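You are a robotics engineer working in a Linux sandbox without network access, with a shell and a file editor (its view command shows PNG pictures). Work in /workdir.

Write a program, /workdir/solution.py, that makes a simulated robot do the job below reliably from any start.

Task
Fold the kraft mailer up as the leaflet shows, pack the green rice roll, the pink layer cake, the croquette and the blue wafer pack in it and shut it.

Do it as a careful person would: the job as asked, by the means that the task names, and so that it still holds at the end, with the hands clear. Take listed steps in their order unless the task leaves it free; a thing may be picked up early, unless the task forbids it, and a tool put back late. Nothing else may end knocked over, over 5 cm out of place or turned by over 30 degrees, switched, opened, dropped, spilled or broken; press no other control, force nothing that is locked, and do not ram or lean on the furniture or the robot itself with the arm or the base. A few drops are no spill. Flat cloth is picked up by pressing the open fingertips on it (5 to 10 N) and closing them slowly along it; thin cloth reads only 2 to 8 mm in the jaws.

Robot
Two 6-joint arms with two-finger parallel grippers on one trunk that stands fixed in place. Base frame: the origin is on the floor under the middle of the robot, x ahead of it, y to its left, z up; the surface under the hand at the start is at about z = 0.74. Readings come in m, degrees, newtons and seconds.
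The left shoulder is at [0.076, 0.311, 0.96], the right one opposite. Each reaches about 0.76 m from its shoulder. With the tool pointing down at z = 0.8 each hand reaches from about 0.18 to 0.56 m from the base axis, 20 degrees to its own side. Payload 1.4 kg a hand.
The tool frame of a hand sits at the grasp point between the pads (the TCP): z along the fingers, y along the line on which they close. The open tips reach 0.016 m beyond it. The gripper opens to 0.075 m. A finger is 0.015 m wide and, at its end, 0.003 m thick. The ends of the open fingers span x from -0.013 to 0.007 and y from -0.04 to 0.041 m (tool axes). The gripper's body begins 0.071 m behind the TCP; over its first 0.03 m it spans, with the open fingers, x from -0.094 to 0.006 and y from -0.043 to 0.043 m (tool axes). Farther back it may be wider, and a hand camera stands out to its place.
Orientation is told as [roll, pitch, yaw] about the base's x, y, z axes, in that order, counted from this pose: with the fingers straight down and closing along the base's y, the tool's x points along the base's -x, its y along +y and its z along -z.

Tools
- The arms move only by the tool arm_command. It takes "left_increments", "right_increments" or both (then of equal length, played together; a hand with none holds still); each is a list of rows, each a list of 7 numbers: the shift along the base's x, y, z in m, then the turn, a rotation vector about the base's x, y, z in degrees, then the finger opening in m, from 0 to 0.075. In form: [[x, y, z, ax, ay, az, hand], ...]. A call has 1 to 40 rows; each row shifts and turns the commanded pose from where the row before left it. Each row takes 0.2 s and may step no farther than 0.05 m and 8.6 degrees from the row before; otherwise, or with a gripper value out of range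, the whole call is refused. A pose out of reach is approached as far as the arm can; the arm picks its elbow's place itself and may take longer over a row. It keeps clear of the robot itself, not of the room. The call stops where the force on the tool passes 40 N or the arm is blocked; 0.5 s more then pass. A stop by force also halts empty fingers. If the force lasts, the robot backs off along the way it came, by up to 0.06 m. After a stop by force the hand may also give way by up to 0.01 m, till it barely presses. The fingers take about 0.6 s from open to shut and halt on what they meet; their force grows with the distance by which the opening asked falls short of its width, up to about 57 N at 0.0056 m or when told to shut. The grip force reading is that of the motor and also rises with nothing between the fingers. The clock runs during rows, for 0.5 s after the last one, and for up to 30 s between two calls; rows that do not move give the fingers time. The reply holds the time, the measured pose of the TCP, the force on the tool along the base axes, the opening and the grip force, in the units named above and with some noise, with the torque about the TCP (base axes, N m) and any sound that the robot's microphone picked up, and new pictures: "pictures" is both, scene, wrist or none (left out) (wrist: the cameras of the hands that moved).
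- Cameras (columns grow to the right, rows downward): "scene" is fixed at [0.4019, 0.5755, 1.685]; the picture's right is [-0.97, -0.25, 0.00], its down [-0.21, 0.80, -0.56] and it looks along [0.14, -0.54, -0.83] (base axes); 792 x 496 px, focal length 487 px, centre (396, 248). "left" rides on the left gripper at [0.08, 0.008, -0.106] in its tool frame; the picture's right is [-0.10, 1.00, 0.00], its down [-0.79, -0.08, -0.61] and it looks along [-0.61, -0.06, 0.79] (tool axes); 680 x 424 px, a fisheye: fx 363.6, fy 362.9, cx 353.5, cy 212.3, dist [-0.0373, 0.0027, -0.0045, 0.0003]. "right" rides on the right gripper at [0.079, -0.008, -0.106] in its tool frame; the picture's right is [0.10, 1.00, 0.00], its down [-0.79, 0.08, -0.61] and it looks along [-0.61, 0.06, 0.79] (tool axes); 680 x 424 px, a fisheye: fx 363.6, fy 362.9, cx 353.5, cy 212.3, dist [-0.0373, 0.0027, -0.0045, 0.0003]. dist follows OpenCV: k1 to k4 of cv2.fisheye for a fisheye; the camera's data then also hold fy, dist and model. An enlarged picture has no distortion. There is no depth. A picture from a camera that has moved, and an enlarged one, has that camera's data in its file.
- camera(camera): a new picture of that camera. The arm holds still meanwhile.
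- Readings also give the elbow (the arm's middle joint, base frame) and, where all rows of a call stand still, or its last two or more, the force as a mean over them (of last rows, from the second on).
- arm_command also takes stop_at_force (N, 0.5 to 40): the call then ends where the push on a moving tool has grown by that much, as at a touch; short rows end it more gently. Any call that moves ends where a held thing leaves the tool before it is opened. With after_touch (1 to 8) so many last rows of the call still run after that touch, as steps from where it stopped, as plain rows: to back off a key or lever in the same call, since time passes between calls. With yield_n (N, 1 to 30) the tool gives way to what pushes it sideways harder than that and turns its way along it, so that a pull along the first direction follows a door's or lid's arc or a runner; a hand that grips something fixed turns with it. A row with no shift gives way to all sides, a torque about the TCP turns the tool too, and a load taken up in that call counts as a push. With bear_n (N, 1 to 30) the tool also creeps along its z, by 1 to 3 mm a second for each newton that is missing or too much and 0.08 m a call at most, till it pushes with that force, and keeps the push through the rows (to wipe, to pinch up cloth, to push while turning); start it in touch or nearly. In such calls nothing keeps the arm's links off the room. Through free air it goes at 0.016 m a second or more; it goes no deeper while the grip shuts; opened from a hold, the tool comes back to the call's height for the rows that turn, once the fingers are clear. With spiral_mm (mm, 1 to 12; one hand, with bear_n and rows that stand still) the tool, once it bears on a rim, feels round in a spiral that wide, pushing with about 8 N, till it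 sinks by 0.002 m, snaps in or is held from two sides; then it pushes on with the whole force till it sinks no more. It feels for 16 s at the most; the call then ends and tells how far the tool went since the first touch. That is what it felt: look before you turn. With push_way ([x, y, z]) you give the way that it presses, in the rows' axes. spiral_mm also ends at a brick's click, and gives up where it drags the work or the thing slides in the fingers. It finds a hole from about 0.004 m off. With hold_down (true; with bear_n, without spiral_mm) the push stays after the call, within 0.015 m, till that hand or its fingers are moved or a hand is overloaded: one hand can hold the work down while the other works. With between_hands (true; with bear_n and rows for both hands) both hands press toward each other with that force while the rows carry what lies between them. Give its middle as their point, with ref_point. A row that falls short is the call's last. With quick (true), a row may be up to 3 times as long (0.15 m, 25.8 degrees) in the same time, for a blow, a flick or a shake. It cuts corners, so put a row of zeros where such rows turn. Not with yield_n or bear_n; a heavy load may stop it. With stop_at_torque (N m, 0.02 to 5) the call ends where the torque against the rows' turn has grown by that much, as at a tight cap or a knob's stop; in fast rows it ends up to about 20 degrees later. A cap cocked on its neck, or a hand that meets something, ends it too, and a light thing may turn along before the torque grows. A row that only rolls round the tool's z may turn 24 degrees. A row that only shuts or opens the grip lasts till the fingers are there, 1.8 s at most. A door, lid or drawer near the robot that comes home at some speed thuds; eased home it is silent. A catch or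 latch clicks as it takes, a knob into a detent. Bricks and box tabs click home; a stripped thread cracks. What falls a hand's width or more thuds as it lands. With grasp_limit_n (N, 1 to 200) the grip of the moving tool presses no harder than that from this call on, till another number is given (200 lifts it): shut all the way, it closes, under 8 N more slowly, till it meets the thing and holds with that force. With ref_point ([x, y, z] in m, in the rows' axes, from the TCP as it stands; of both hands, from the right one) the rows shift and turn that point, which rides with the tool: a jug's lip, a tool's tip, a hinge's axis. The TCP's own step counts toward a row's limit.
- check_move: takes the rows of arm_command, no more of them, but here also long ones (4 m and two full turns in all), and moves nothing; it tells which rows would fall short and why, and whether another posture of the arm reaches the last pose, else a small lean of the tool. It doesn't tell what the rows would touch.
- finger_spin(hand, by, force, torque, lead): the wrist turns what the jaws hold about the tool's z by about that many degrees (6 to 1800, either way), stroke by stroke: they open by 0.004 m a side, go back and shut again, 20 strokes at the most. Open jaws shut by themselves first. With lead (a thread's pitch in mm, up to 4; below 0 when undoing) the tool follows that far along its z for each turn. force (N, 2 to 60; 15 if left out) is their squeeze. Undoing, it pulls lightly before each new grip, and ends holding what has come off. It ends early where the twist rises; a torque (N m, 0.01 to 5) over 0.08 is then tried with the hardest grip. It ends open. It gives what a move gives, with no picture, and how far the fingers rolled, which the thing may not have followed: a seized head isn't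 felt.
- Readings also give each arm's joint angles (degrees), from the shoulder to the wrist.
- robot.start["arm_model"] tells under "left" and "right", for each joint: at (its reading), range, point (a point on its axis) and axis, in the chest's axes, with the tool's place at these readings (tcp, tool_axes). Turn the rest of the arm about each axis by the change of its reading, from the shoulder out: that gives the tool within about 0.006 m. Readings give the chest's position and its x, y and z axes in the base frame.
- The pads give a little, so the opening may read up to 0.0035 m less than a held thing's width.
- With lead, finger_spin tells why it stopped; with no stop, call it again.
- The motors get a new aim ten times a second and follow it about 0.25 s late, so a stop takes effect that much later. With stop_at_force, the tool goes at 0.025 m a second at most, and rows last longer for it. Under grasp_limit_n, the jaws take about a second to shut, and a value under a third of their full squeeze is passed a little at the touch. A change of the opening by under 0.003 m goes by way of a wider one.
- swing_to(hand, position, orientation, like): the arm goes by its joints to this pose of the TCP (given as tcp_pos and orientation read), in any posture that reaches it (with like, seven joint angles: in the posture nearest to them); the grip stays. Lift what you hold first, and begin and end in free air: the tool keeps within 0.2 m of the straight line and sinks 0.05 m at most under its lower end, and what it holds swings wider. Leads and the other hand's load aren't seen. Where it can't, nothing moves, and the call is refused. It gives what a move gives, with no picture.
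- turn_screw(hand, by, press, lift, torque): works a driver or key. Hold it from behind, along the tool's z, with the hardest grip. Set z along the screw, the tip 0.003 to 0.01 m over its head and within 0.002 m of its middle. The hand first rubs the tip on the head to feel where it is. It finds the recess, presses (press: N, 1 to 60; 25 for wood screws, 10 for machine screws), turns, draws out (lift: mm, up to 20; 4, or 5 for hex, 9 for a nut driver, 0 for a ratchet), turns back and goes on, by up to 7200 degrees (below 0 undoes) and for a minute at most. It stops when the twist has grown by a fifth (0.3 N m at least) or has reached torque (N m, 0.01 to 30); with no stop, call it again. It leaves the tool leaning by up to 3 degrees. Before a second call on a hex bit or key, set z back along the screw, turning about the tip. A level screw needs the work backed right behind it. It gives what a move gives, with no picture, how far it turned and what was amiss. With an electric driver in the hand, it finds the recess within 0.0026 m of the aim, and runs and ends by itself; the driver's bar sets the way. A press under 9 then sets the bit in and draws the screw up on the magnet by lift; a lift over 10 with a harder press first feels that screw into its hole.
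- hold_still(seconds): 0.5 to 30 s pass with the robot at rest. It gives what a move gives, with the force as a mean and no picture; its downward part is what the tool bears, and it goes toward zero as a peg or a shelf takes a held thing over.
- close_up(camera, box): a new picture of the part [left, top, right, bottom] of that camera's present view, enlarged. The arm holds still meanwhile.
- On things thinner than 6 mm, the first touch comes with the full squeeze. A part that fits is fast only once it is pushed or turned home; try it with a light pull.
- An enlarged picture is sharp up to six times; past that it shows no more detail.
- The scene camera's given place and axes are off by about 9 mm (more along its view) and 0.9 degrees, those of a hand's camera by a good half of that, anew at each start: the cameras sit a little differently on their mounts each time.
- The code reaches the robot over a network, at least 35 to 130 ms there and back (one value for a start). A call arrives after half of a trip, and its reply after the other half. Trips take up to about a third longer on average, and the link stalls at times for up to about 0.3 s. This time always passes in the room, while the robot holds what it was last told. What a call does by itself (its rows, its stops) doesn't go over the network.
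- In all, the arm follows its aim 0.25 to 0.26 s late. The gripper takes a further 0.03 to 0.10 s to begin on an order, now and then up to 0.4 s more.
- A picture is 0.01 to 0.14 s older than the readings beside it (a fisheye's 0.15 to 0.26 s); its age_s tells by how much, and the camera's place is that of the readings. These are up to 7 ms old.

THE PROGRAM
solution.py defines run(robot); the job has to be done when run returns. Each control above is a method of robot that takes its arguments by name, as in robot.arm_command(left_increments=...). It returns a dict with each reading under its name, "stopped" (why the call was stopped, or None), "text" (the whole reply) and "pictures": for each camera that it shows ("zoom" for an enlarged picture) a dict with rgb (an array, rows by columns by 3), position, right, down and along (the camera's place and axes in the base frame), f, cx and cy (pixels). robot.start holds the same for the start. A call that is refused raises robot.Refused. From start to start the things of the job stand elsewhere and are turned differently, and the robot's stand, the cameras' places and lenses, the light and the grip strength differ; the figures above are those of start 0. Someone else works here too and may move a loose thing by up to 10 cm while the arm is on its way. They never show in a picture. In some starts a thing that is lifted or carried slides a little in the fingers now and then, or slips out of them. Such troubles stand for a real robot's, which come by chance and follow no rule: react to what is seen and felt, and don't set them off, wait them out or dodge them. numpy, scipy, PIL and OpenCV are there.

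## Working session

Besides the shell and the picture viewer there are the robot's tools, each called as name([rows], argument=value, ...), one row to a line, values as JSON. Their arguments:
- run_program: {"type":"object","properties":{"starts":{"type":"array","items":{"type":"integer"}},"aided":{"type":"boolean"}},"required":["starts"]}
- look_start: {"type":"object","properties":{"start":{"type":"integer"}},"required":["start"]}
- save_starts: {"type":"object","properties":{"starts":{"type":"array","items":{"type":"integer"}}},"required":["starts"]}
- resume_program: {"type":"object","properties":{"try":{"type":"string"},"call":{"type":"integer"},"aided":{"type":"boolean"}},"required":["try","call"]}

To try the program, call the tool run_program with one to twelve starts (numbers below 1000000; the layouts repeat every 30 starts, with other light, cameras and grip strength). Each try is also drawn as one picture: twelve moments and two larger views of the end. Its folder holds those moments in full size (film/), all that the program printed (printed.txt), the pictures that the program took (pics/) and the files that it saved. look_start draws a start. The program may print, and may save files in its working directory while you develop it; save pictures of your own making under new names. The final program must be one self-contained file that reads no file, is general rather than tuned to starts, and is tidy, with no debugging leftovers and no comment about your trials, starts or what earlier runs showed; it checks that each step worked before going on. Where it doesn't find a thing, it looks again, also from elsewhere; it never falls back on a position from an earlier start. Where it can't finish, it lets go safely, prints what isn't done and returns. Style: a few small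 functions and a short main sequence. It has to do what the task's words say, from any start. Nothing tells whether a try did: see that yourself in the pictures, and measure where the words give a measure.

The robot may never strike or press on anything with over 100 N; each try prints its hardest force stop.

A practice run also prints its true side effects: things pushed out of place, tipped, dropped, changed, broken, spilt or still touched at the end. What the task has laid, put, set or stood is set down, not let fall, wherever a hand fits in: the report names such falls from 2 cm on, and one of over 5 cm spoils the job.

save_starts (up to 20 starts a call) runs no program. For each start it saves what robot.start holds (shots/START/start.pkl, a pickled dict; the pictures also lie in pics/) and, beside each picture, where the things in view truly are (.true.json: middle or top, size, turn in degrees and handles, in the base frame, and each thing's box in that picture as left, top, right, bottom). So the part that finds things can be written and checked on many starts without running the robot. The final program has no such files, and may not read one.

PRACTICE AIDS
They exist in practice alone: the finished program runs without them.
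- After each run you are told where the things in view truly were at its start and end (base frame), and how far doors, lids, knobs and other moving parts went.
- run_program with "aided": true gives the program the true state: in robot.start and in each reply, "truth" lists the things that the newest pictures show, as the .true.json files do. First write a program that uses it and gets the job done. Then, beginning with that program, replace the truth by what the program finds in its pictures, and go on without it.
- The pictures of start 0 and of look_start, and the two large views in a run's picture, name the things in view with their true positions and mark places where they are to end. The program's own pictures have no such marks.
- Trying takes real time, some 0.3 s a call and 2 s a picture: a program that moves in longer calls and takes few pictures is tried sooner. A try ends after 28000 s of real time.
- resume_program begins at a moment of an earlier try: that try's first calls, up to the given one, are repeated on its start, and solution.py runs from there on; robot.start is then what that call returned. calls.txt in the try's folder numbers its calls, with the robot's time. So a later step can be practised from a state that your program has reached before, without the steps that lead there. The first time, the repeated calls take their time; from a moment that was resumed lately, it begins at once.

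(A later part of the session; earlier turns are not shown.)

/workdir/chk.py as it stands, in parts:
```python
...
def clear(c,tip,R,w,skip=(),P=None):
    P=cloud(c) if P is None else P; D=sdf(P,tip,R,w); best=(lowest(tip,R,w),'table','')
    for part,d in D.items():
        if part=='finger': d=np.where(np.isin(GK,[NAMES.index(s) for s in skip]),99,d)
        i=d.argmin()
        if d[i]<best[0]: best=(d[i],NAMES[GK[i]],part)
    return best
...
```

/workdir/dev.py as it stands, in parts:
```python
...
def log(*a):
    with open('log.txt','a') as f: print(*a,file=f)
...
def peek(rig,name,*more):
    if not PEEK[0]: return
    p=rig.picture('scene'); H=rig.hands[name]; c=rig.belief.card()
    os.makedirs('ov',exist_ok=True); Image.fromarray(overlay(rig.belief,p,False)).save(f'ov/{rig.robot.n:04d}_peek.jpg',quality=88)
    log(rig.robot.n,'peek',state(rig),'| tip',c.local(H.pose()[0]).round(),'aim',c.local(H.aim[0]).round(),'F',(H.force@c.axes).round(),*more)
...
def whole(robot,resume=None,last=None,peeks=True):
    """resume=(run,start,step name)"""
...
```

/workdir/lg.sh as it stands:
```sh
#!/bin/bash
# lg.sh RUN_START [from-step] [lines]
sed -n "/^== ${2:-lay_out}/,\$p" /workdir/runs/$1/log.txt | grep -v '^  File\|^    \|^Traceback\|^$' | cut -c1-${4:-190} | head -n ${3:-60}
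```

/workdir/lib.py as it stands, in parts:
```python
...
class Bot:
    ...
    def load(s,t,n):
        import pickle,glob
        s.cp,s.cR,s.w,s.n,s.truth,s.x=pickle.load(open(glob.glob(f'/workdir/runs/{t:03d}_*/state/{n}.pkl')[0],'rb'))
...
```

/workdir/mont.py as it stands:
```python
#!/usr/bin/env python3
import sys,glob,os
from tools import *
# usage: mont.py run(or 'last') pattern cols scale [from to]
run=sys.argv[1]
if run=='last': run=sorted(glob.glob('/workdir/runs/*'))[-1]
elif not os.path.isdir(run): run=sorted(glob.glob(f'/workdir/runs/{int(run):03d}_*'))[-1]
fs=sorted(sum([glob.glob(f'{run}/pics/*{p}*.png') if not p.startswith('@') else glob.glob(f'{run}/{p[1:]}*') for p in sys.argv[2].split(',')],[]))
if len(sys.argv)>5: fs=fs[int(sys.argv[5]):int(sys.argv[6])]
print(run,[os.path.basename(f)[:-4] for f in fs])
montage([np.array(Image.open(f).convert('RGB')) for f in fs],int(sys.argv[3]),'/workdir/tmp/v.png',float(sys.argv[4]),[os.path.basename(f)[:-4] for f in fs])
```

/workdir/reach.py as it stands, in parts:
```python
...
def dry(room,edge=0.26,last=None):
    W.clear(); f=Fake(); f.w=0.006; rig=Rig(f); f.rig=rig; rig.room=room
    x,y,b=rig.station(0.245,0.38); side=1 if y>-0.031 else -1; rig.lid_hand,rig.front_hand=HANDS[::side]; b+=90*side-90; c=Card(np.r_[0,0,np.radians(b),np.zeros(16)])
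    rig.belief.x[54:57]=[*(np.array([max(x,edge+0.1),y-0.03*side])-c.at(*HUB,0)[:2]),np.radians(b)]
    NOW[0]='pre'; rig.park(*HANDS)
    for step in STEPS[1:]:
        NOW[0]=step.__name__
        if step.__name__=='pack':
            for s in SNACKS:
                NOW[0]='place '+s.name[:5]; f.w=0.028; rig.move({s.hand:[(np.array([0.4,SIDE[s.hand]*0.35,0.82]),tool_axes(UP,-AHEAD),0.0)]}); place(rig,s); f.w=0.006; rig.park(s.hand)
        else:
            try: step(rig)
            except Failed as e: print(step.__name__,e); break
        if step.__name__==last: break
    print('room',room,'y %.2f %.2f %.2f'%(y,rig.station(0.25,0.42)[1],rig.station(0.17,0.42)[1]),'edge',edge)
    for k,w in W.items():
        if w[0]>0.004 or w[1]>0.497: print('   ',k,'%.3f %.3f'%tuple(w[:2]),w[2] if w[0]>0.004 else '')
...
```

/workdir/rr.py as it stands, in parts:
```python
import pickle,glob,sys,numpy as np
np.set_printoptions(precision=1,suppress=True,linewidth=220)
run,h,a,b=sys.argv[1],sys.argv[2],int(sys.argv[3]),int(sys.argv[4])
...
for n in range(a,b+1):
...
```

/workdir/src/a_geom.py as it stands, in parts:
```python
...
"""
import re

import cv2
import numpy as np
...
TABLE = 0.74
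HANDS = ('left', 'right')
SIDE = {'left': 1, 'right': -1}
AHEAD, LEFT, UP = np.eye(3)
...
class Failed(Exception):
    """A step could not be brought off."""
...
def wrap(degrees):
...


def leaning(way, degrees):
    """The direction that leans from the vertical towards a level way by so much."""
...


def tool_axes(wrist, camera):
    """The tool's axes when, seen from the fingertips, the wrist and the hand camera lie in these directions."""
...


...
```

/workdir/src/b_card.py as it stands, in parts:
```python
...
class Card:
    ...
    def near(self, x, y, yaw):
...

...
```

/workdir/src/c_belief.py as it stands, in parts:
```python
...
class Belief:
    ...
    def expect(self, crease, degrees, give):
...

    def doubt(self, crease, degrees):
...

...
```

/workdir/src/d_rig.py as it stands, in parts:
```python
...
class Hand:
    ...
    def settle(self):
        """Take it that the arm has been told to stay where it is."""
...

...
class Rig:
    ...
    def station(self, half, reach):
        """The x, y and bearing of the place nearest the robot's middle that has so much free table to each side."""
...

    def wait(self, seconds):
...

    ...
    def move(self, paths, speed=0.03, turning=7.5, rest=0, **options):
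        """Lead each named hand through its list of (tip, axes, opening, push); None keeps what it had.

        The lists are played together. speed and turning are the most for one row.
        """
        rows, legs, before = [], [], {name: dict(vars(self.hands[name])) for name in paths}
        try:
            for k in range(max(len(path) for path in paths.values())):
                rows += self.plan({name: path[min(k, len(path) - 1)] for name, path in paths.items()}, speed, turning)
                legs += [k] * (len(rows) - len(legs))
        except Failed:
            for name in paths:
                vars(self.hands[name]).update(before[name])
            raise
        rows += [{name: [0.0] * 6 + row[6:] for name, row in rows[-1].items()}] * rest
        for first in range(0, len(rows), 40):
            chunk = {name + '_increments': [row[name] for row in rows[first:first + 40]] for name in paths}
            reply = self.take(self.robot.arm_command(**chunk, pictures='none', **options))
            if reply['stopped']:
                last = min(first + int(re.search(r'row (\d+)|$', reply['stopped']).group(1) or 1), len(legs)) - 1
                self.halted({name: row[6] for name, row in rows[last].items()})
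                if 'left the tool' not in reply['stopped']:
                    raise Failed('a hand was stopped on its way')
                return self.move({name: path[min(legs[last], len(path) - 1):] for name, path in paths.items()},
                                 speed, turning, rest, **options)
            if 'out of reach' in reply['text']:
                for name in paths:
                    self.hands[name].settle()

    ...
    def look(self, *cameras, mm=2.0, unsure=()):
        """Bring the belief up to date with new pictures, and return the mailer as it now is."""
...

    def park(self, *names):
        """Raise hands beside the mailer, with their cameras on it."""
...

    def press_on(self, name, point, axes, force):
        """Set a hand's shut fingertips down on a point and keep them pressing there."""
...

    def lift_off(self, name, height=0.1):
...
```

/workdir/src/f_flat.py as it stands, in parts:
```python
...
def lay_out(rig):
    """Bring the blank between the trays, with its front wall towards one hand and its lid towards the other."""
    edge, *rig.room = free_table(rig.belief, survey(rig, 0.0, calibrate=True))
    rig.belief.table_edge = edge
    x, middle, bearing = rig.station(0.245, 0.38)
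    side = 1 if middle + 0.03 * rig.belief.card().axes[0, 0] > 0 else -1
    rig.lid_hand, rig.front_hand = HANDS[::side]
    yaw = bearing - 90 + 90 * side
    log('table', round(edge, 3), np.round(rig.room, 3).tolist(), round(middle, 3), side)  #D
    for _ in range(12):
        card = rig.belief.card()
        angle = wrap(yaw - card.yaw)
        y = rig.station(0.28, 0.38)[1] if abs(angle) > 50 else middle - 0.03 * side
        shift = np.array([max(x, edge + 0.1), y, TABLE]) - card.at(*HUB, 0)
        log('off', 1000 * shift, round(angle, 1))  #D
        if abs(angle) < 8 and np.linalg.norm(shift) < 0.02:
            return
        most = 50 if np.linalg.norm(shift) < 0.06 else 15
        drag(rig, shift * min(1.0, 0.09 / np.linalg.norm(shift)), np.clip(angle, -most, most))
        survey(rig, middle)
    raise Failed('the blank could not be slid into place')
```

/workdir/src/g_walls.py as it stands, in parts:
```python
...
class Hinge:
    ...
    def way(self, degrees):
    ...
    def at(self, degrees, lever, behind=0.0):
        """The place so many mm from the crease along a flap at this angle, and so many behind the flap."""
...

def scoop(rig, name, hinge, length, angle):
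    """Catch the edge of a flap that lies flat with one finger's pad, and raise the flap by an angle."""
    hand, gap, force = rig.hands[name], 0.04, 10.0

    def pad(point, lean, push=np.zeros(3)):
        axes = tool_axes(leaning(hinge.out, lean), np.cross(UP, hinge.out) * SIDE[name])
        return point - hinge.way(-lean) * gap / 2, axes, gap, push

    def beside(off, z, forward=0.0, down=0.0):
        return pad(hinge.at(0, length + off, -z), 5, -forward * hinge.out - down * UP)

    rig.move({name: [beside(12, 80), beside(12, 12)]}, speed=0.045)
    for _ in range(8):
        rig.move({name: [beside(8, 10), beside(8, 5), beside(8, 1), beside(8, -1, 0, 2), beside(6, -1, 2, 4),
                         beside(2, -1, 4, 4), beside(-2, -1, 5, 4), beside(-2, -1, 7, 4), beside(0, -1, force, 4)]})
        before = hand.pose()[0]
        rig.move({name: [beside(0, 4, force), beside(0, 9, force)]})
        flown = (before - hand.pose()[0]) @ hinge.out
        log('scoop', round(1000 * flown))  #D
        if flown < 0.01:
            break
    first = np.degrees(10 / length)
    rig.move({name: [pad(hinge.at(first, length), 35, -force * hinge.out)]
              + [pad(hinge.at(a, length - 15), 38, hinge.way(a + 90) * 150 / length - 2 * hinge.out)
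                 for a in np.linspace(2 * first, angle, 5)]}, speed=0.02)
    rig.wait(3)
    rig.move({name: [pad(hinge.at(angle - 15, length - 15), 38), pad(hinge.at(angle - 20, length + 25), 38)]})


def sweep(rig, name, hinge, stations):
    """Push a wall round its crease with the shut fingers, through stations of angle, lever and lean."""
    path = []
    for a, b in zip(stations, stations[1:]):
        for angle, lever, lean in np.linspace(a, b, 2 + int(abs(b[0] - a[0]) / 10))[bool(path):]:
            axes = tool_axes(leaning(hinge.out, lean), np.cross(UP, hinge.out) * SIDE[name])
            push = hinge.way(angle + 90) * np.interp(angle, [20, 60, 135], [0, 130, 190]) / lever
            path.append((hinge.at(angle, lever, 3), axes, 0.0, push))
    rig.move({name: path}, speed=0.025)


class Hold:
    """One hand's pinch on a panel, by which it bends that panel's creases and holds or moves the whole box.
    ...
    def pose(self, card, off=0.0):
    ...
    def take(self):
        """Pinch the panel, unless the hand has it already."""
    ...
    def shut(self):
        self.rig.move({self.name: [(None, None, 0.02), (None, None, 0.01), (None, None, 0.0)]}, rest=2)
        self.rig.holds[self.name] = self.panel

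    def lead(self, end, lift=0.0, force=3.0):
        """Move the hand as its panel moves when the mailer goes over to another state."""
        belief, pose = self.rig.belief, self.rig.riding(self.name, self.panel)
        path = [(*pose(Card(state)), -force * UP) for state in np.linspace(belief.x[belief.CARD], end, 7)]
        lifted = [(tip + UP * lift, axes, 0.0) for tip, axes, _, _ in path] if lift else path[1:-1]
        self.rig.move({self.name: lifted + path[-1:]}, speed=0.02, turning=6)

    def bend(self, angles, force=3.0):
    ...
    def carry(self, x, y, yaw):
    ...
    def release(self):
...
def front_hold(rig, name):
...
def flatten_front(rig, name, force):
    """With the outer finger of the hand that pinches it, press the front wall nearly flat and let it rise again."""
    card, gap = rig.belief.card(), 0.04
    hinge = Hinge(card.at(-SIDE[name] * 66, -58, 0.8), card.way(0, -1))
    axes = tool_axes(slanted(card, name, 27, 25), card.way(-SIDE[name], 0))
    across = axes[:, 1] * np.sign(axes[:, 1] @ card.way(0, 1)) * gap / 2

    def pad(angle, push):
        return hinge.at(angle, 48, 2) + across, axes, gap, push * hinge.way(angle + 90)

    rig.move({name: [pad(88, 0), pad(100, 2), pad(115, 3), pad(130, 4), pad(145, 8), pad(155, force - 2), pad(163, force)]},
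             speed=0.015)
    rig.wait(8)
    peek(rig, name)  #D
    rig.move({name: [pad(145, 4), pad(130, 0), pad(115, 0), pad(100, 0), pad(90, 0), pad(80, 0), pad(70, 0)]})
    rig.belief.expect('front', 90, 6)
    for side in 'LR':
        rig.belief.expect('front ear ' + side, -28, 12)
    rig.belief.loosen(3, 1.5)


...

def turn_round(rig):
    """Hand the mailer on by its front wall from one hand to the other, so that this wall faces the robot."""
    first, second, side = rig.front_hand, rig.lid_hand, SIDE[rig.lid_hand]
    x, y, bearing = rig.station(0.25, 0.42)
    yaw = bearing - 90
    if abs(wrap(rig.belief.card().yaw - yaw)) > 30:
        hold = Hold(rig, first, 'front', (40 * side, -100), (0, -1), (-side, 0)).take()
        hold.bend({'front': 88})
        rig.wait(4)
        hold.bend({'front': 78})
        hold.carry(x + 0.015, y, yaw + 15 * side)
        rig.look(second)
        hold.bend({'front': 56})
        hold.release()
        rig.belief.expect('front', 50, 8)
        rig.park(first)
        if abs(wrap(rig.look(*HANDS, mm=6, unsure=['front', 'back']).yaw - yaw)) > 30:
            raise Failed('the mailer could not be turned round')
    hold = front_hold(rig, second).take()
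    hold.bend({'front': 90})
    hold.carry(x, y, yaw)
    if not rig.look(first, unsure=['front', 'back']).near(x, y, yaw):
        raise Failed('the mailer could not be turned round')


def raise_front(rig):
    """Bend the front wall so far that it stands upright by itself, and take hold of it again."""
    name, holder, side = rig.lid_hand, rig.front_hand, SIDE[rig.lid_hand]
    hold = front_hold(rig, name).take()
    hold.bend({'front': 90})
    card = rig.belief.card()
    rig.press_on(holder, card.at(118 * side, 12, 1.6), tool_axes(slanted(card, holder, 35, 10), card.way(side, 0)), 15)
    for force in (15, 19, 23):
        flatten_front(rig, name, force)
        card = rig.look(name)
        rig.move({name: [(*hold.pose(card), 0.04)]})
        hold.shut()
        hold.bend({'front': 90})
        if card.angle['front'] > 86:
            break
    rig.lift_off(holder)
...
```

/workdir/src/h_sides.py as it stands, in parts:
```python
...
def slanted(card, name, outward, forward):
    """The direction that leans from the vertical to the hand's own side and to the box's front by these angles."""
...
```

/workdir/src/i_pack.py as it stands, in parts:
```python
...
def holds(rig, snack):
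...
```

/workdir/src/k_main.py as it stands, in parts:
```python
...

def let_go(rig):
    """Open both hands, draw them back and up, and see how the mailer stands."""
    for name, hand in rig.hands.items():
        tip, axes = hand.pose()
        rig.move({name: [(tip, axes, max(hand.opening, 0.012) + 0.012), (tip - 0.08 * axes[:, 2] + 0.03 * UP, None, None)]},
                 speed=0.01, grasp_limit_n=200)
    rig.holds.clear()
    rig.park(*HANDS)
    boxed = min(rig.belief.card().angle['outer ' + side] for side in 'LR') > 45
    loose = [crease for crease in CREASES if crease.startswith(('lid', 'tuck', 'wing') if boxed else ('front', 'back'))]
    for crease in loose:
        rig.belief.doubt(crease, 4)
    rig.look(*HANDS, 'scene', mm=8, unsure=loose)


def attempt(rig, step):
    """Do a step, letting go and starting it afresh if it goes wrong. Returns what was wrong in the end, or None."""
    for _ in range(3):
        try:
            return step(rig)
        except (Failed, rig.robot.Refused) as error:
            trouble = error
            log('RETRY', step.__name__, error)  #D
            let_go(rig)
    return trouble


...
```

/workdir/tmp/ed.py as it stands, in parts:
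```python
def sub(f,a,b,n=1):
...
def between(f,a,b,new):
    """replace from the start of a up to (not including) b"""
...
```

```bash
cd /workdir; for r in 072_start0 072_start3 075_start0 075_start22 075_start29; do echo "-- $r"; sed -n '/== turn_round/,/== first_ears/p' runs/$r/log.txt | cut -c1-170 | head -14; done; sed -n '/^def raise_front/,$p' tmp/src_072/g_walls.py; python3 mont.py runs/076_start29 @ov/0140,@ov/0148,@ov/0150 2 0.9
```

```text
-- 072_start0
== turn_round 62
69 l 170/286 E(441,16,-76) T-E(5,-1,0) front 89/89 back 65/67
71 r 5/127 E(440,16,-77) T-E(28,8,3) front 52/55 back 61/67
72 l 48/280 E(448,20,-79) T-E(20,4,5) front 52/60
79 r 249/341 E(427,15,-89) T-E(4,-5,-1) front 90/89
== raise_front 79
85 peek E(427,15,-89) T-E(5,-5,-1) front 163/89 feL -69/1 feR -69/0 | tip [-72.  -5.  22.] aim [-66.   5.  25.] F [ -4. -11.  23.]
87 l 146/212 E(423,11,-89) T-E(9,-1,-1) front 84/84 feL -34/-33 feR -35/-34
== right_ears 92
93 r 231/312 E(424,14,-89) T-E(8,-4,-1) front 90/90
96 peek E(424,14,-89) T-E(8,-0,-0) back 54/60 beR 172/-2 | tip [51. 64. 21.] aim [51. 60. 18.] F [ 2. -5.  2.]
98 r 160/313 E(426,15,-88) T-E(6,-1,-1) beR 89/84
101 peek E(426,15,-88) T-E(5,-2,-2) feR 172/-34 | tip [ 51. -48.  23.] aim [ 51. -45.  27.] F [-1.  5. -0.]
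103 r 142/291 E(426,17,-89) T-E(5,-4,-1) feR 89/83
-- 072_start3
== turn_round 127
134 l 92/287 E(434,100,-75) T-E(2,-7,-1) front 90/89 back 66/69
136 r 58/123 E(442,101,-73) T-E(22,-9,-2) front 52/63 back 63/67
137 l 15/285 E(446,99,-73) T-E(18,-7,-2) front 52/62
144 r 226/352 E(421,94,-90) T-E(4,-5,-1) front 89/90
== raise_front 144
150 peek E(421,94,-90) T-E(4,-5,-1) front 155/90 feL -41/1 feR -41/1 | tip [-69.  -9.  26.] aim [-66.   5.  25.] F [ -3. -10.  25.]
152 l 144/215 E(417,93,-90) T-E(8,-4,-1) front 81/82 feL -23/-22 feR -23/-24
157 peek E(417,93,-90) T-E(8,-4,-1) front 159/90 feL -60/-22 feR -60/-24 | tip [-68.  -1.  25.] aim [-66.   5.  25.] F [-2. -8. 23.]
159 l 96/213 E(417,93,-90) T-E(8,-4,-1) front 88/88 feL -29/-27 feR -29/-29
== right_ears 164
165 r 174/303 E(418,96,-90) T-E(7,-6,-2)
168 peek E(418,96,-90) T-E(7,-3,0) back 60/64 beR 166/-5 | tip [50. 58. 22.] aim [51. 58. 18.] F [ 3. -6.  2.]
170 r 156/316 E(419,99,-89) T-E(5,-6,-2) beR 85/84
-- 075_start0
== turn_round 60
67 l 165/286 0.98 E(440,2,-75) T-E(4,1,-1) front 89/90 back 79/80
71 r 226/294 0.98 E(440,7,-74) T-E(4,-4,-2)
72 l 204/288 0.98 E(442,5,-75) T-E(2,-2,-1)
78 r 236/351 0.97 E(426,5,-90) T-E(1,-2,0) tilt1
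== raise_front 78
  ! 84 stopped in row 11 (right hand): the force on the tool passed its limit at 40 N (the readings are from after the stop); the commanded pose is now the measured one s
86 peek E(426,5,-90) T-E(6,-2,-2) front 144/90 back 75/78 feL -10/1 feR -10/0 | tip [-67.  -7.  36.] aim [-67.  -7.  36.] F [-0.  1.  1.]
88 l 54/204 0.83>0.97 JUMP {'x': 8, 'yaw': -6, 'front': 71} E(438,2,-98) T-E(4,1,1) front 84/156 feL -4/-28 feR -4/-10
  MISS 88 left 0.061 [ 24.  91.   5.  88.  56. -71.]
  MISS 89 left 0.172 [ 21.  95.   5.  88.  51. -78.]
  ! 90 stopped in row 2 (left hand): the force on the tool passed its limit at 40 N (the readings are from after the stop); the commanded pose is now the measured one sto
== right_ears 93
94 r 70/277 0.35>0.90 JUMP {'x': 30, 'yaw': 15, 'front': -38, 'back': -30, 'front ear L': 64, 'front ear R': -4, 'wing R': 15} E(497,-1,-91) T-E(-4,-10,-0) tilt10 front 3
-- 075_start22
== turn_round 72
  MISS 75 right 0.011 [37. 76. 25. 73. 83. 36.]
  MISS 76 right 0.054 [43. 77. 25. 77. 99. 42.]
  MISS 77 right 0.030 [40. 75. 25. 77. 90. 38.]
79 l 109/283 0.87 E(440,185,-69) T-E(-2,9,1) tilt4 front 88/83 back 84/87
  MISS 79 right 0.021 [ 49.  62.  53.  62.  92. 118.]
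  MISS 80 right 0.029 [ 53.  44.  92.  23. 102. 118.]
  MISS 81 right 0.008 [ 54.  31.  94.  35. 102. 118.]
83 r 179/280 0.99 E(432,193,-64) T-E(2,5,1) beL -14/-14
84 l 159/280 0.90 E(432,194,-64) T-E(2,4,1)
  MISS 84 left 0.012 [ 48. -22. 175. -15. 118. -36.]
  MISS 85 left 0.011 [ 45. -11. 175. -28. 116. -39.]
90 r 229/345 0.99 E(424,188,-90) T-E(1,5,1) tilt1
== raise_front 90
-- 075_start29
== turn_round 70
  MISS 70 right 0.146 [ -3. 106.  23.  88.  11. -80.]
  ! 71 stopped in row 8 (right hand): the arm was blocked (hand on something outside); the commanded pose is now the measured one the right forearm leant on something, up
  MISS 71 right 0.018 [  1.  84.  59.  88.   9. -62.]
  ! 72 stopped in row 3 (right hand): the arm was blocked (forearm on something outside); the commanded pose is now the measured one the right forearm leant on something,
  ! 73  the right forearm leant on something, up to 5 N | hardest press of base, trunk or arm so far: 34 N
  MISS 73 right 0.011 [33. 82. 18. 88. 88. 21.]
  ! 74  the right wrist leant on something, up to 6 N | hardest press of base, trunk or arm so far: 34 N
  MISS 74 right 0.115 [ 43.  86.  25.  80. 114.  41.]
  ! 75  hardest press of base, trunk or arm so far: 34 N
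  MISS 75 right 0.095 [ 41.  82.  25.  80. 107.  34.]
  ! 76  hardest press of base, trunk or arm so far: 34 N
77 l 95/307 -0.35>0.76 JUMP {'x': -53, 'y': -60, 'yaw': 3, 'front': -68, 'back': -8, 'front ear L': 49, 'back ear L': 8, 'outer L': 8, 'top L': 26, 'wing L': -60, 'front 
  MISS 77 right 0.096 [27. 85. 25. 80. 73. 89.]
def raise_front(rig):
    """Bend the front wall so far that it stands upright by itself; the left hand then holds it again."""
    card, hold = rig.belief.card(), front_hold(rig, 'left')
    rig.press_on('right', card.at(60, 18, 1.6), tool_axes(slanted(card, 'right', 30, 0), card.way(1, 0)), 15)
    for force in (17, 20, 24):
        flatten_front(rig, 'left', force)
        card = rig.look('left')
        rig.move({'left': [(*hold.pose(card), 0.04)]})
        hold.shut()
        hold.bend({'front': 90})
        if card.angle['front'] > 83:
            break
    rig.lift_off('right')
    rig.park('right')
runs/076_start29 ['0140_left', '0148_peek', '0150_right']
```

View /workdir/tmp/v.png

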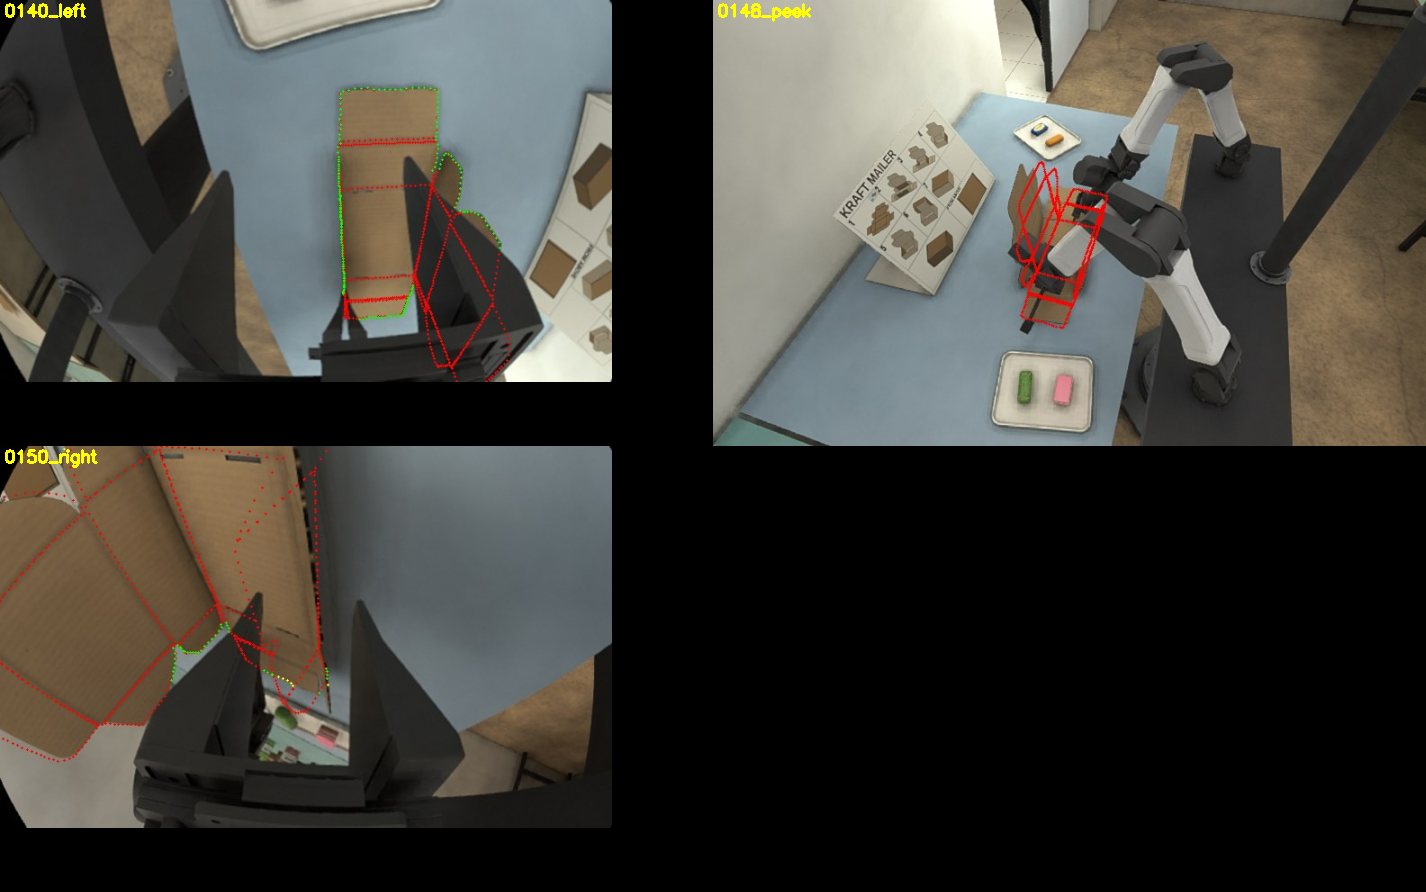

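```bash
cd /workdir; python3 rr.py 075_start0 right 78 86 | cut -c1-150; python3 rr.py 075_start0 left 82 86 | cut -c1-100; python3 rr.py 076_start29 left 140 148 | cut -c1-100; python3 rr.py 076_start29 right 145 148 | cut -c1-100; ls runs/075_start0/ov | tail -12 | tr '\n' ' '; python3 - <<'E'
from PIL import Image
import glob
f=sorted(glob.glob('/workdir/runs/075_start0/pics/*scene*.png')); print([x.split('/')[-1] for x in f])
E
```

```text
78 cam right []
79 169.0 {'l': 6} [ 362.2 -246.8  970.1] F [0.3, 0.1, -0.9] w 0.0749 0.1  
80 170.8 {'r': 6} [445.6 -59.5 853. ] F [1.1, 0.2, 0.9] w 0.0001 43.8  
81 171.9 {'r': 2} [443.6 -61.  759.7] F [-4.3, -1.1, 1.7] w 0.0001 44.0  
82 173.5 {'r': 5} [442.3 -59.3 758.7] F [-0.9, -1.4, 9.3] w 0.0001 43.5  
83 174.7 {'r': 3} [441.1 -60.4 757.4] F [1.3, -0.5, 17.9] w 0.0001 44.2  
84 177.4 {'l': 11} [445.1 -58.2 760.4] F [0.1, 0.5, 0.8] w 0.0001 0.0 stopped in row 11 (right hand): the force on the tool passed its limit at 40 N (
85 186.1 {} [444.8 -58.2 760.1] F [-0.4, -0.4, 0.9] w 0.0001 0.0  
86 cam scene []
82 173.5 {'r': 5} [368.2  65.8 798.1] F [-1.7, 0.8, 0.7] w 0.0012 57.1  
83 174.7 {'r': 3} [368.2  65.8 798.1] F [-2.2, 0.8, -0.2] w 0.0012 57.2  
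84 177.4 {'l': 11} [419.2  70.9 798.4] F [1.4, -0.8, 1.2] w 0.0398 0.1 stopped in row 11 (right hand
85 186.1 {} [419.2  70.6 798.6] F [0.6, 0.1, 0.9] w 0.0398 0.0  
86 cam scene []
140 cam left []
141 290.6 {'r': 6} [358.2 255.1 962.3] F [-1.7, 0.0, -0.2] w 0.075 0.1  
142 292.2 {'l': 5} [434.4 123.1 853.2] F [-0.6, 0.4, 0.7] w 0.0 42.5  
143 293.2 {'l': 2} [433.6 122.5 764.1] F [-0.1, -0.6, 1.0] w 0.0 42.1  
144 294.8 {'l': 5} [433.8 121.7 757.3] F [-6.7, 4.1, 11.6] w 0.0 42.0  
145 296.0 {'l': 3} [433.3 123.9 755.6] F [0.2, 1.0, 17.7] w 0.0 42.4  
146 298.8 {'r': 11} [440.  122.  755.4] F [-1.4, 0.7, 13.1] w 0.0 42.6  
147 307.4 {} [440.1 122.  755.3] F [-0.7, 0.9, 13.8] w 0.0 41.8  
148 cam scene []
145 296.0 {'l': 3} [363.5 -70.5 796.5] F [0.5, 0.5, 2.4] w 0.0015 55.1  
146 298.8 {'r': 11} [412.2 -91.5 762.6] F [-8.0, -2.1, 18.2] w 0.0401 0.1  
147 307.4 {} [412.2 -91.6 762.6] F [-7.7, -3.8, 16.4] w 0.0401 0.2  
148 cam scene []
0130_right.jpg 0134_left.jpg 0135_right.jpg 0136_scene.jpg 0146_right.jpg 0150_left.jpg 0151_right.jpg 0152_scene.jpg 0162_right.jpg 0166_left.jpg 0167_right.jpg 0168_scene.jpg ['000_scene.png', '004_scene.png', '015_scene.png', '025_scene.png', '069_scene.png', '108_scene.png', '120_scene.png', '125_scene.png', '141_scene.png', '146_scene.png', '162_scene.png', '180_scene.png', '197_scene.png']
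```

```bash
cd /workdir; python3 - <<'E'
import pickle,glob,collections,numpy as np
for d in sorted(glob.glob('runs/07[2-6]_*')):
    out=collections.defaultdict(list)
    for f in sorted(glob.glob(d+'/rec/*.pkl')):
        r=pickle.load(open(f,'rb'))
        if r['call']!='arm_command': continue
        for h in ('left','right'):
            if r[h+'_grip_force']>25 and r[h+'_gripper_width']<0.003: out[h].append(round(r[h+'_gripper_width']*1e4))
    print(d[5:],{h[0]:sorted(collections.Counter(v).items()) for h,v in out.items()})
E
```

```text
072_start0 {'l': [(0, 11), (1, 19), (11, 21), (14, 10), (16, 7)], 'r': [(0, 26), (1, 4), (2, 19), (14, 1), (15, 5), (16, 12), (17, 1), (18, 1)]}
072_start3 {'l': [(0, 61), (1, 35), (2, 7), (3, 1), (12, 20), (13, 3), (14, 7), (15, 10)], 'r': [(0, 43), (1, 8), (2, 5), (3, 23), (5, 8), (14, 3), (16, 13)]}
073_start0 {}
074_start0 {'r': [(0, 19)], 'l': [(0, 10)]}
075_start0 {'l': [(0, 12), (1, 19), (12, 8), (14, 9)], 'r': [(0, 23), (1, 16), (2, 12), (12, 5), (13, 10)]}
075_start22 {'l': [(0, 58), (1, 6), (2, 4), (13, 10), (16, 8)], 'r': [(0, 38), (1, 14), (2, 8), (10, 2), (13, 1), (14, 4), (15, 6), (16, 15), (18, 5)]}
075_start29 {'l': [(0, 26), (1, 6), (2, 4), (3, 3)], 'r': [(0, 36), (1, 4)]}
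075_start8 {'l': [(0, 44), (1, 4)], 'r': [(0, 84), (2, 33)]}
076_start0 {'l': [(0, 8), (1, 4), (2, 13)], 'r': [(0, 4), (1, 24), (12, 4)]}
076_start22 {'l': [(0, 46), (1, 44)], 'r': [(0, 12), (2, 8), (3, 15), (15, 4)]}
076_start25 {'l': [(0, 8), (2, 15)], 'r': [(0, 21), (1, 4)]}
076_start29 {'l': [(0, 62), (1, 12), (14, 12), (15, 6), (17, 10)], 'r': [(0, 87), (3, 4), (7, 3), (8, 11), (9, 7), (10, 10), (11, 1), (12, 1), (15, 8), (17, 10)]}
```

```bash
cd /workdir; ./lg.sh 076_start25 lay_out 60 170 | grep -v '^scoop' | tail -32; python3 - <<'E'
import pickle,glob
for f in sorted(glob.glob('/workdir/runs/076_start25/rec/*.pkl'))[36:]:
    r=pickle.load(open(f,'rb'))
    if 'reach' in r['text']: print(f[-8:],[l for l in r['text'].split('\n') if 'reach' in l], r['right_tcp_pos'], r['right_orientation'], r['right_joint angles'])
E
```

```text
== lay_out 0
4 l137 r146 s194 0.86 E(342,-190,105) T-E(1,2,-1)
table 0.152 [-0.4, 0.088] -0.156 -1
off [67.7 48.7  0. ] 60.4
12 l148 r226 s202 0.94 E(424,-104,119) T-E(1,-3,-1)
off [-19.1   4.9   0. ] 46.2
20 l176 r199 s219 0.94 E(376,-64,160) T-E(1,-3,-1)
off [-1.1 -9.   0. ] 5.2
== crease_front 20
25 l148 0.87 E(378,-62,160) T-E(2,-2,-1)
34 l85 0.99 E(376,-62,160) T-E(4,-2,-1) front 42/42
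== raise_back 36
42 r129 0.98 E(377,-63,160) T-E(4,-6,-2) front 37/41
49 r129 0.97 E(378,-61,160) T-E(3,-7,-2) back 17/17
  ! 50  right hand out of reach, approached as far as the arm can: row 7 (row 7: the arm would meet the robot's body; short by 0.006 m and
  ! 51  right hand out of reach, approached as far as the arm can: row 1 (row 1: the arm would meet the robot's body; short by 0.006 m and
53 peek E(378,-61,160) T-E(3,-7,-2) | tip [ -2. 310.  65.] aim [ -2. 309.  65.] F [ 0. -1.  1.]
  ! 54  right hand out of reach, approached as far as the arm can: row 1 (row 1: the arm would meet the robot's body; short by 0.024 m and
59 l60 r157 0.48>0.91 JUMP {'y': -8, 'back': -75} E(377,-65,160) T-E(3,-4,-2) tilt13 back 17/8
RETRY raise_back the back wall did not stay up
  MISS 60 right 0.011 [ 12. -23. 112.  88.  91. -79.]
dev.Failed: the back wall did not stay up
During handling of the above exception, another exception occurred:
dev.Failed: the right hand cannot reach where it is needed
0050.pkl ["right hand out of reach, approached as far as the arm can: row 7 (row 7: the arm would meet the robot's body; short by 0.006 m and 0.0 degrees)"] [0.2678, -0.3658, 0.8167] [55.3, 0.6, -20.2] [-45.9, 36.4, 0.0, 119.5, 56.6, 42.5, -40.0]
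0051.pkl ["right hand out of reach, approached as far as the arm can: row 1 (row 1: the arm would meet the robot's body; short by 0.006 m and 2.0 degrees)"] [0.2672, -0.3661, 0.816] [55.3, 0.7, -20.2] [-46.0, 36.6, 0.0, 119.5, 56.6, 42.5, -40.2]
0054.pkl ["right hand out of reach, approached as far as the arm can: row 1 (row 1: the arm would meet the robot's body; short by 0.024 m and 3.0 degrees)"] [0.2673, -0.3664, 0.8158] [55.3, 0.6, -20.2] [-46.1, 36.6, 0.0, 119.4, 56.6, 42.5, -40.2]
```

```bash
cd /workdir; python3 - <<'E'
import sys; sys.path.insert(0,'tmp')
from ed import *
sub('src/a_geom.py','import re\n','import re\nfrom contextlib import suppress\n')
between('src/g_walls.py','def scoop(','def sweep(','''def scoop(rig, name, hinge, length, angle):
    """Catch the edge of a flap that lies flat with one finger's pad, and raise the flap by an angle.

    A try that slips off still leaves the edge a little off the table, so that the next one gets under it.
    """
    hand, gap, force = rig.hands[name], 0.066, 5.0

    def pad(point, lean, push=np.zeros(3)):
        axes = tool_axes(leaning(hinge.out, lean), np.cross(UP, hinge.out) * SIDE[name])
        return point - hinge.way(-lean) * gap / 2, axes, gap, push

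    def beside(off, z, lean, forward=0.0, down=0.0):
        return pad(hinge.at(0, length + off, -z), lean, -forward * hinge.out - down * UP)

    def catch(lean):
        return [beside(off, z, lean, forward, down) for off, z, forward, down in (
            (9, 10, 0, 0), (9, 5, 0, 0), (9, 1, 0, 0), (9, -1, 0, 2), (6, -1, 2, 3), (2, -1, 4, 3), (-2, -1, force, 3),
            (-2, -1, force, 3), (0, -1, force, 2), (0, -1, force, 0))]

    rig.move({name: [beside(12, 80, 5), beside(12, 12, 5)]}, speed=0.045)
    rig.move({name: catch(4) + [beside(0, 1, 4, force), beside(0, 3, 4, force), beside(0, 3, 4), beside(12, 4, 4)]})
    for lean in (4, 4, 2, 2, 6, 6, 4, 4):
        rig.move({name: catch(lean)})
        before = hand.pose()[0] + hinge.way(-lean) * gap / 2
        rig.move({name: [beside(0, z, lean + more, force) for z, more in ((1, 0), (3, 0), (4, 5), (5, 12), (6, 18))]})
        flown = (before - hand.pose()[0] - hinge.way(-lean - 18) * gap / 2) @ hinge.out
        log('scoop', round(1000 * flown))  #D
        if flown < 0.009:
            break
        rig.move({name: [beside(0, 12, lean)]})
    first = np.degrees(10 / length)
    rig.move({name: [pad(hinge.at(first, length), 38, -force * hinge.out)]
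              + [pad(hinge.at(a, length - 15), 38, hinge.way(a + 90) * 150 / length - forward * hinge.out)
                 for a, forward in zip(np.linspace(2 * first, angle, 5), (force, 4, 2, 2, 2))]}, speed=0.02)
    rig.wait(3)
    rig.move({name: [pad(hinge.at(angle - 15, length - 15), 38), pad(hinge.at(angle - 20, length + 25), 38)]})


''')
sub('src/g_walls.py','''        self.rig.move({self.name: [(None, None, 0.02), (None, None, 0.01), (None, None, 0.0)]}, rest=2)
''','''        self.rig.move({self.name: [(None, None, 0.02), (None, None, 0.01), (None, None, 0.0)]}, rest=2)
        if self.rig.hands[self.name].opening < 0.00055:
            raise Failed(f'the {self.name} hand missed the panel that it was to pinch')
''')
sub('src/g_walls.py','''        lifted = [(tip + UP * lift, axes, 0.0) for tip, axes, _, _ in path] if lift else path[1:-1]
        self.rig.move({self.name: lifted + path[-1:]}, speed=0.02, turning=6)
''','''        if lift:
            tip = path[-1][0]
            path = ([(tip + UP * lift, axes, 0.0) for tip, axes, _, _ in path[:1] + path]
                    + [(tip + UP * z, None, None) for z in np.linspace(lift, 0, 5)[1:]]
                    + [(tip, None, None, -share * force * UP) for share in (0.5, 1.0)])
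        self.rig.move({self.name: path[1:]}, speed=0.02, turning=6)
''')
sub('src/g_walls.py','''    rig.wait(8)
    peek(rig, name)  #D
''','''    rig.wait(8)
    peek(rig, name)  #D
    missed = rig.hands[name].pose()[0][2] < TABLE + 0.013
''')
sub('src/g_walls.py','''    rig.belief.expect('front', 90, 6)
    for side in 'LR':''','''    if missed:
        raise Failed('the finger slid off the front wall')
    rig.belief.expect('front', 90, 6)
    for side in 'LR':''')
between('src/g_walls.py','def turn_round(',None,'''def turn_round(rig):
    """Carry the mailer round by its front wall, so that this wall faces the robot."""
    name, side = rig.front_hand, SIDE[rig.lid_hand]
    x, y, bearing = rig.station(0.25, 0.42)
    yaw = bearing - 90 + 15 * side
    hold = Hold(rig, name, 'front', (40 * side, -100), (0, -1), (-side, 0)).take()
    hold.bend({'front': 88})
    rig.wait(4)
    hold.bend({'front': 78})
    hold.carry(x + 0.015, y, yaw)
    rig.look(rig.lid_hand)
    hold.bend({'front': 56})
    hold.release()
    rig.belief.expect('front', 50, 8)
    rig.park(name)
    if abs(wrap(rig.look(*HANDS, mm=6, unsure=['front', 'back']).yaw - yaw)) > 25:
        raise Failed('the mailer could not be turned round')


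def raise_front(rig):
    """Square the mailer, bend its front wall so far that it stands upright by itself, and take hold of it again."""
    name, holder, side = rig.lid_hand, rig.front_hand, SIDE[rig.lid_hand]
    x, y, bearing = rig.station(0.25, 0.42)
    hold = front_hold(rig, name).take()
    hold.bend({'front': 90})
    hold.carry(x, y, bearing - 90)
    card = rig.look(holder, unsure=['front', 'back'])
    if not card.near(x, y, bearing - 90):
        raise Failed('the mailer could not be set square')
    rig.press_on(holder, card.at(40 * side, 30, 1.6), tool_axes(slanted(card, holder, 30, 18), card.way(side, 0)), 18)
    for force in (15, 19, 23):
        flatten_front(rig, name, force)
        card = rig.look(name)
        rig.move({name: [(*hold.pose(card), 0.04)]})
        hold.shut()
        hold.bend({'front': 90})
        if card.angle['front'] > 86:
            break
    rig.lift_off(holder)
    rig.park(holder)
    if card.angle['front'] < 80:
        raise Failed('the front wall did not stay up')
''')
sub('src/f_flat.py','x, middle, bearing = rig.station(0.245, 0.38)','x, middle, _ = rig.station(0.245, 0.38)')
sub('src/f_flat.py','yaw = bearing - 90 + 90 * side','yaw = 90 * side - 90')
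sub('src/d_rig.py','''                for name in paths:
                    self.hands[name].settle()
''','''                short = max(np.linalg.norm(self.hands[name].tcp - self.hands[name].told[0]) for name in paths)
                for name in paths:
                    self.hands[name].settle()
                if short > 0.07:
                    raise Failed('a hand could not get to where it is needed')
''')
between('src/k_main.py','def let_go(','def attempt(','''def let_go(rig):
    """Open both hands, draw them back and up, and see how the mailer stands."""
    troubles = Failed, rig.robot.Refused
    for name, hand in rig.hands.items():
        tip, axes = hand.pose()
        back = np.clip(0.93 - tip[2], 0, 0.08)
        with suppress(*troubles):
            rig.move({name: [(tip, axes, max(hand.opening, 0.012) + 0.012)]}, grasp_limit_n=200, rest=2)
            rig.move({name: [(tip + back * (0.4 * UP - axes[:, 2]), None, None)]}, speed=0.015)
    rig.holds.clear()
    for name in HANDS:
        with suppress(*troubles):
            rig.park(name)
    boxed = min(rig.belief.card().angle['outer ' + side] for side in 'LR') > 45
    loose = [crease for crease in CREASES if crease.startswith(('lid', 'tuck', 'wing') if boxed else ('front', 'back'))]
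    for crease in loose:
        rig.belief.doubt(crease, 4)
    rig.look(*HANDS, 'scene', mm=8, unsure=loose)


''')
sub('reach.py','b+=90*side-90','b=90*side-90')
E
python3 reach.py "[(-0.4,0.088,0.15),(-0.4,0.115,0.2),(-0.4,0.135,0.28),(-0.4,0.17,0.25),(-0.3,0.3,0.31),(-0.175,0.4,0.26)]"
```

```text
raise_front the finger slid off the front wall
room (-0.4, 0.088) y -0.16 -0.16 -0.08 edge 0.15
raise_front the finger slid off the front wall
room (-0.4, 0.115) y -0.13 -0.14 -0.06 edge 0.2
raise_front the finger slid off the front wall
room (-0.4, 0.135) y -0.11 -0.11 -0.04 edge 0.28
raise_front the finger slid off the front wall
room (-0.4, 0.17) y -0.07 -0.08 0.00 edge 0.25
raise_front the finger slid off the front wall
room (-0.3, 0.3) y 0.00 0.00 0.00 edge 0.31
raise_front the finger slid off the front wall
room (-0.175, 0.4) y 0.07 0.08 0.00 edge 0.26
```

```bash
cd /workdir; sed -i 's/^W={}$/W={}; Hand.STIFFNESS=Hand.STIFFNESS*1e6/' reach.py; python3 reach.py "[(-0.4,0.088,0.15),(-0.4,0.115,0.2),(-0.4,0.135,0.28),(-0.4,0.17,0.25),(-0.3,0.3,0.31),(-0.175,0.4,0.26)]"; cat rooms.py | head -20
```

```text
room (-0.4, 0.088) y -0.16 -0.16 -0.08 edge 0.15
    ('second_ears', 'r') 0.042 0.360 [-26, 16, 130, 21, 47, -118]
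    ('place pink ', 'l') 0.000 0.502 
    ('right_wing', 'r') 0.013 0.483 [-6, 47, 56, 88, 61, -1]
room (-0.4, 0.115) y -0.13 -0.14 -0.06 edge 0.2
    ('second_ears', 'r') 0.031 0.358 [-22, 17, 129, 19, 47, -118]
room (-0.4, 0.135) y -0.11 -0.11 -0.04 edge 0.28
    ('second_ears', 'r') 0.021 0.357 [-18, 18, 127, 18, 48, -118]
room (-0.4, 0.17) y -0.07 -0.08 0.00 edge 0.25
    ('second_ears', 'r') 0.006 0.357 [-11, 20, 125, 16, 49, -118]
room (-0.3, 0.3) y 0.00 0.00 0.00 edge 0.31
room (-0.175, 0.4) y 0.07 0.08 0.00 edge 0.26
import json,glob,numpy as np
R={}
for k in range(30):
    T={}
    for f in glob.glob(f'/workdir/shots/{k}/pics/*.true.json'):
        d=json.load(open(f)); d=d if isinstance(d,list) else d.get('things',d)
        for t in d: T[t['name']]=t
    out=[]
    for a,b in (('croquette','blue wafer pack'),('green rice roll','pink layer cake')):
        if a in T and b in T:
            p,q=np.array(T[a]['centre'][:2]),np.array(T[b]['centre'][:2]); m=(p+q)/2; w=(p-q)/np.linalg.norm(p-q)
            e=(0.2*abs(w[1])+0.15*abs(w[0]))/2; out.append((round(m[1]-np.sign(m[1])*e,3),round(m[0],2)))
        else: out.append((None,None))
    R[k]=out
if __name__=='__main__':
    for k,((r,xr),(l,xl)) in R.items():
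        if r is None or l is None: print(k,r,l); continue
        h=min(.245,(l-r)/2); print(k,r,l,'x',xr,xl,'y %.3f'%np.clip(0,r+h,l-h))
```

```bash
cd /workdir; cat > solution.py <<'E'
import sys; sys.path.insert(0,'/workdir')
from dev import *
def run(robot): whole(robot)
E
cp solution.py tmp/stub.py; nproc
```

```text
2
```

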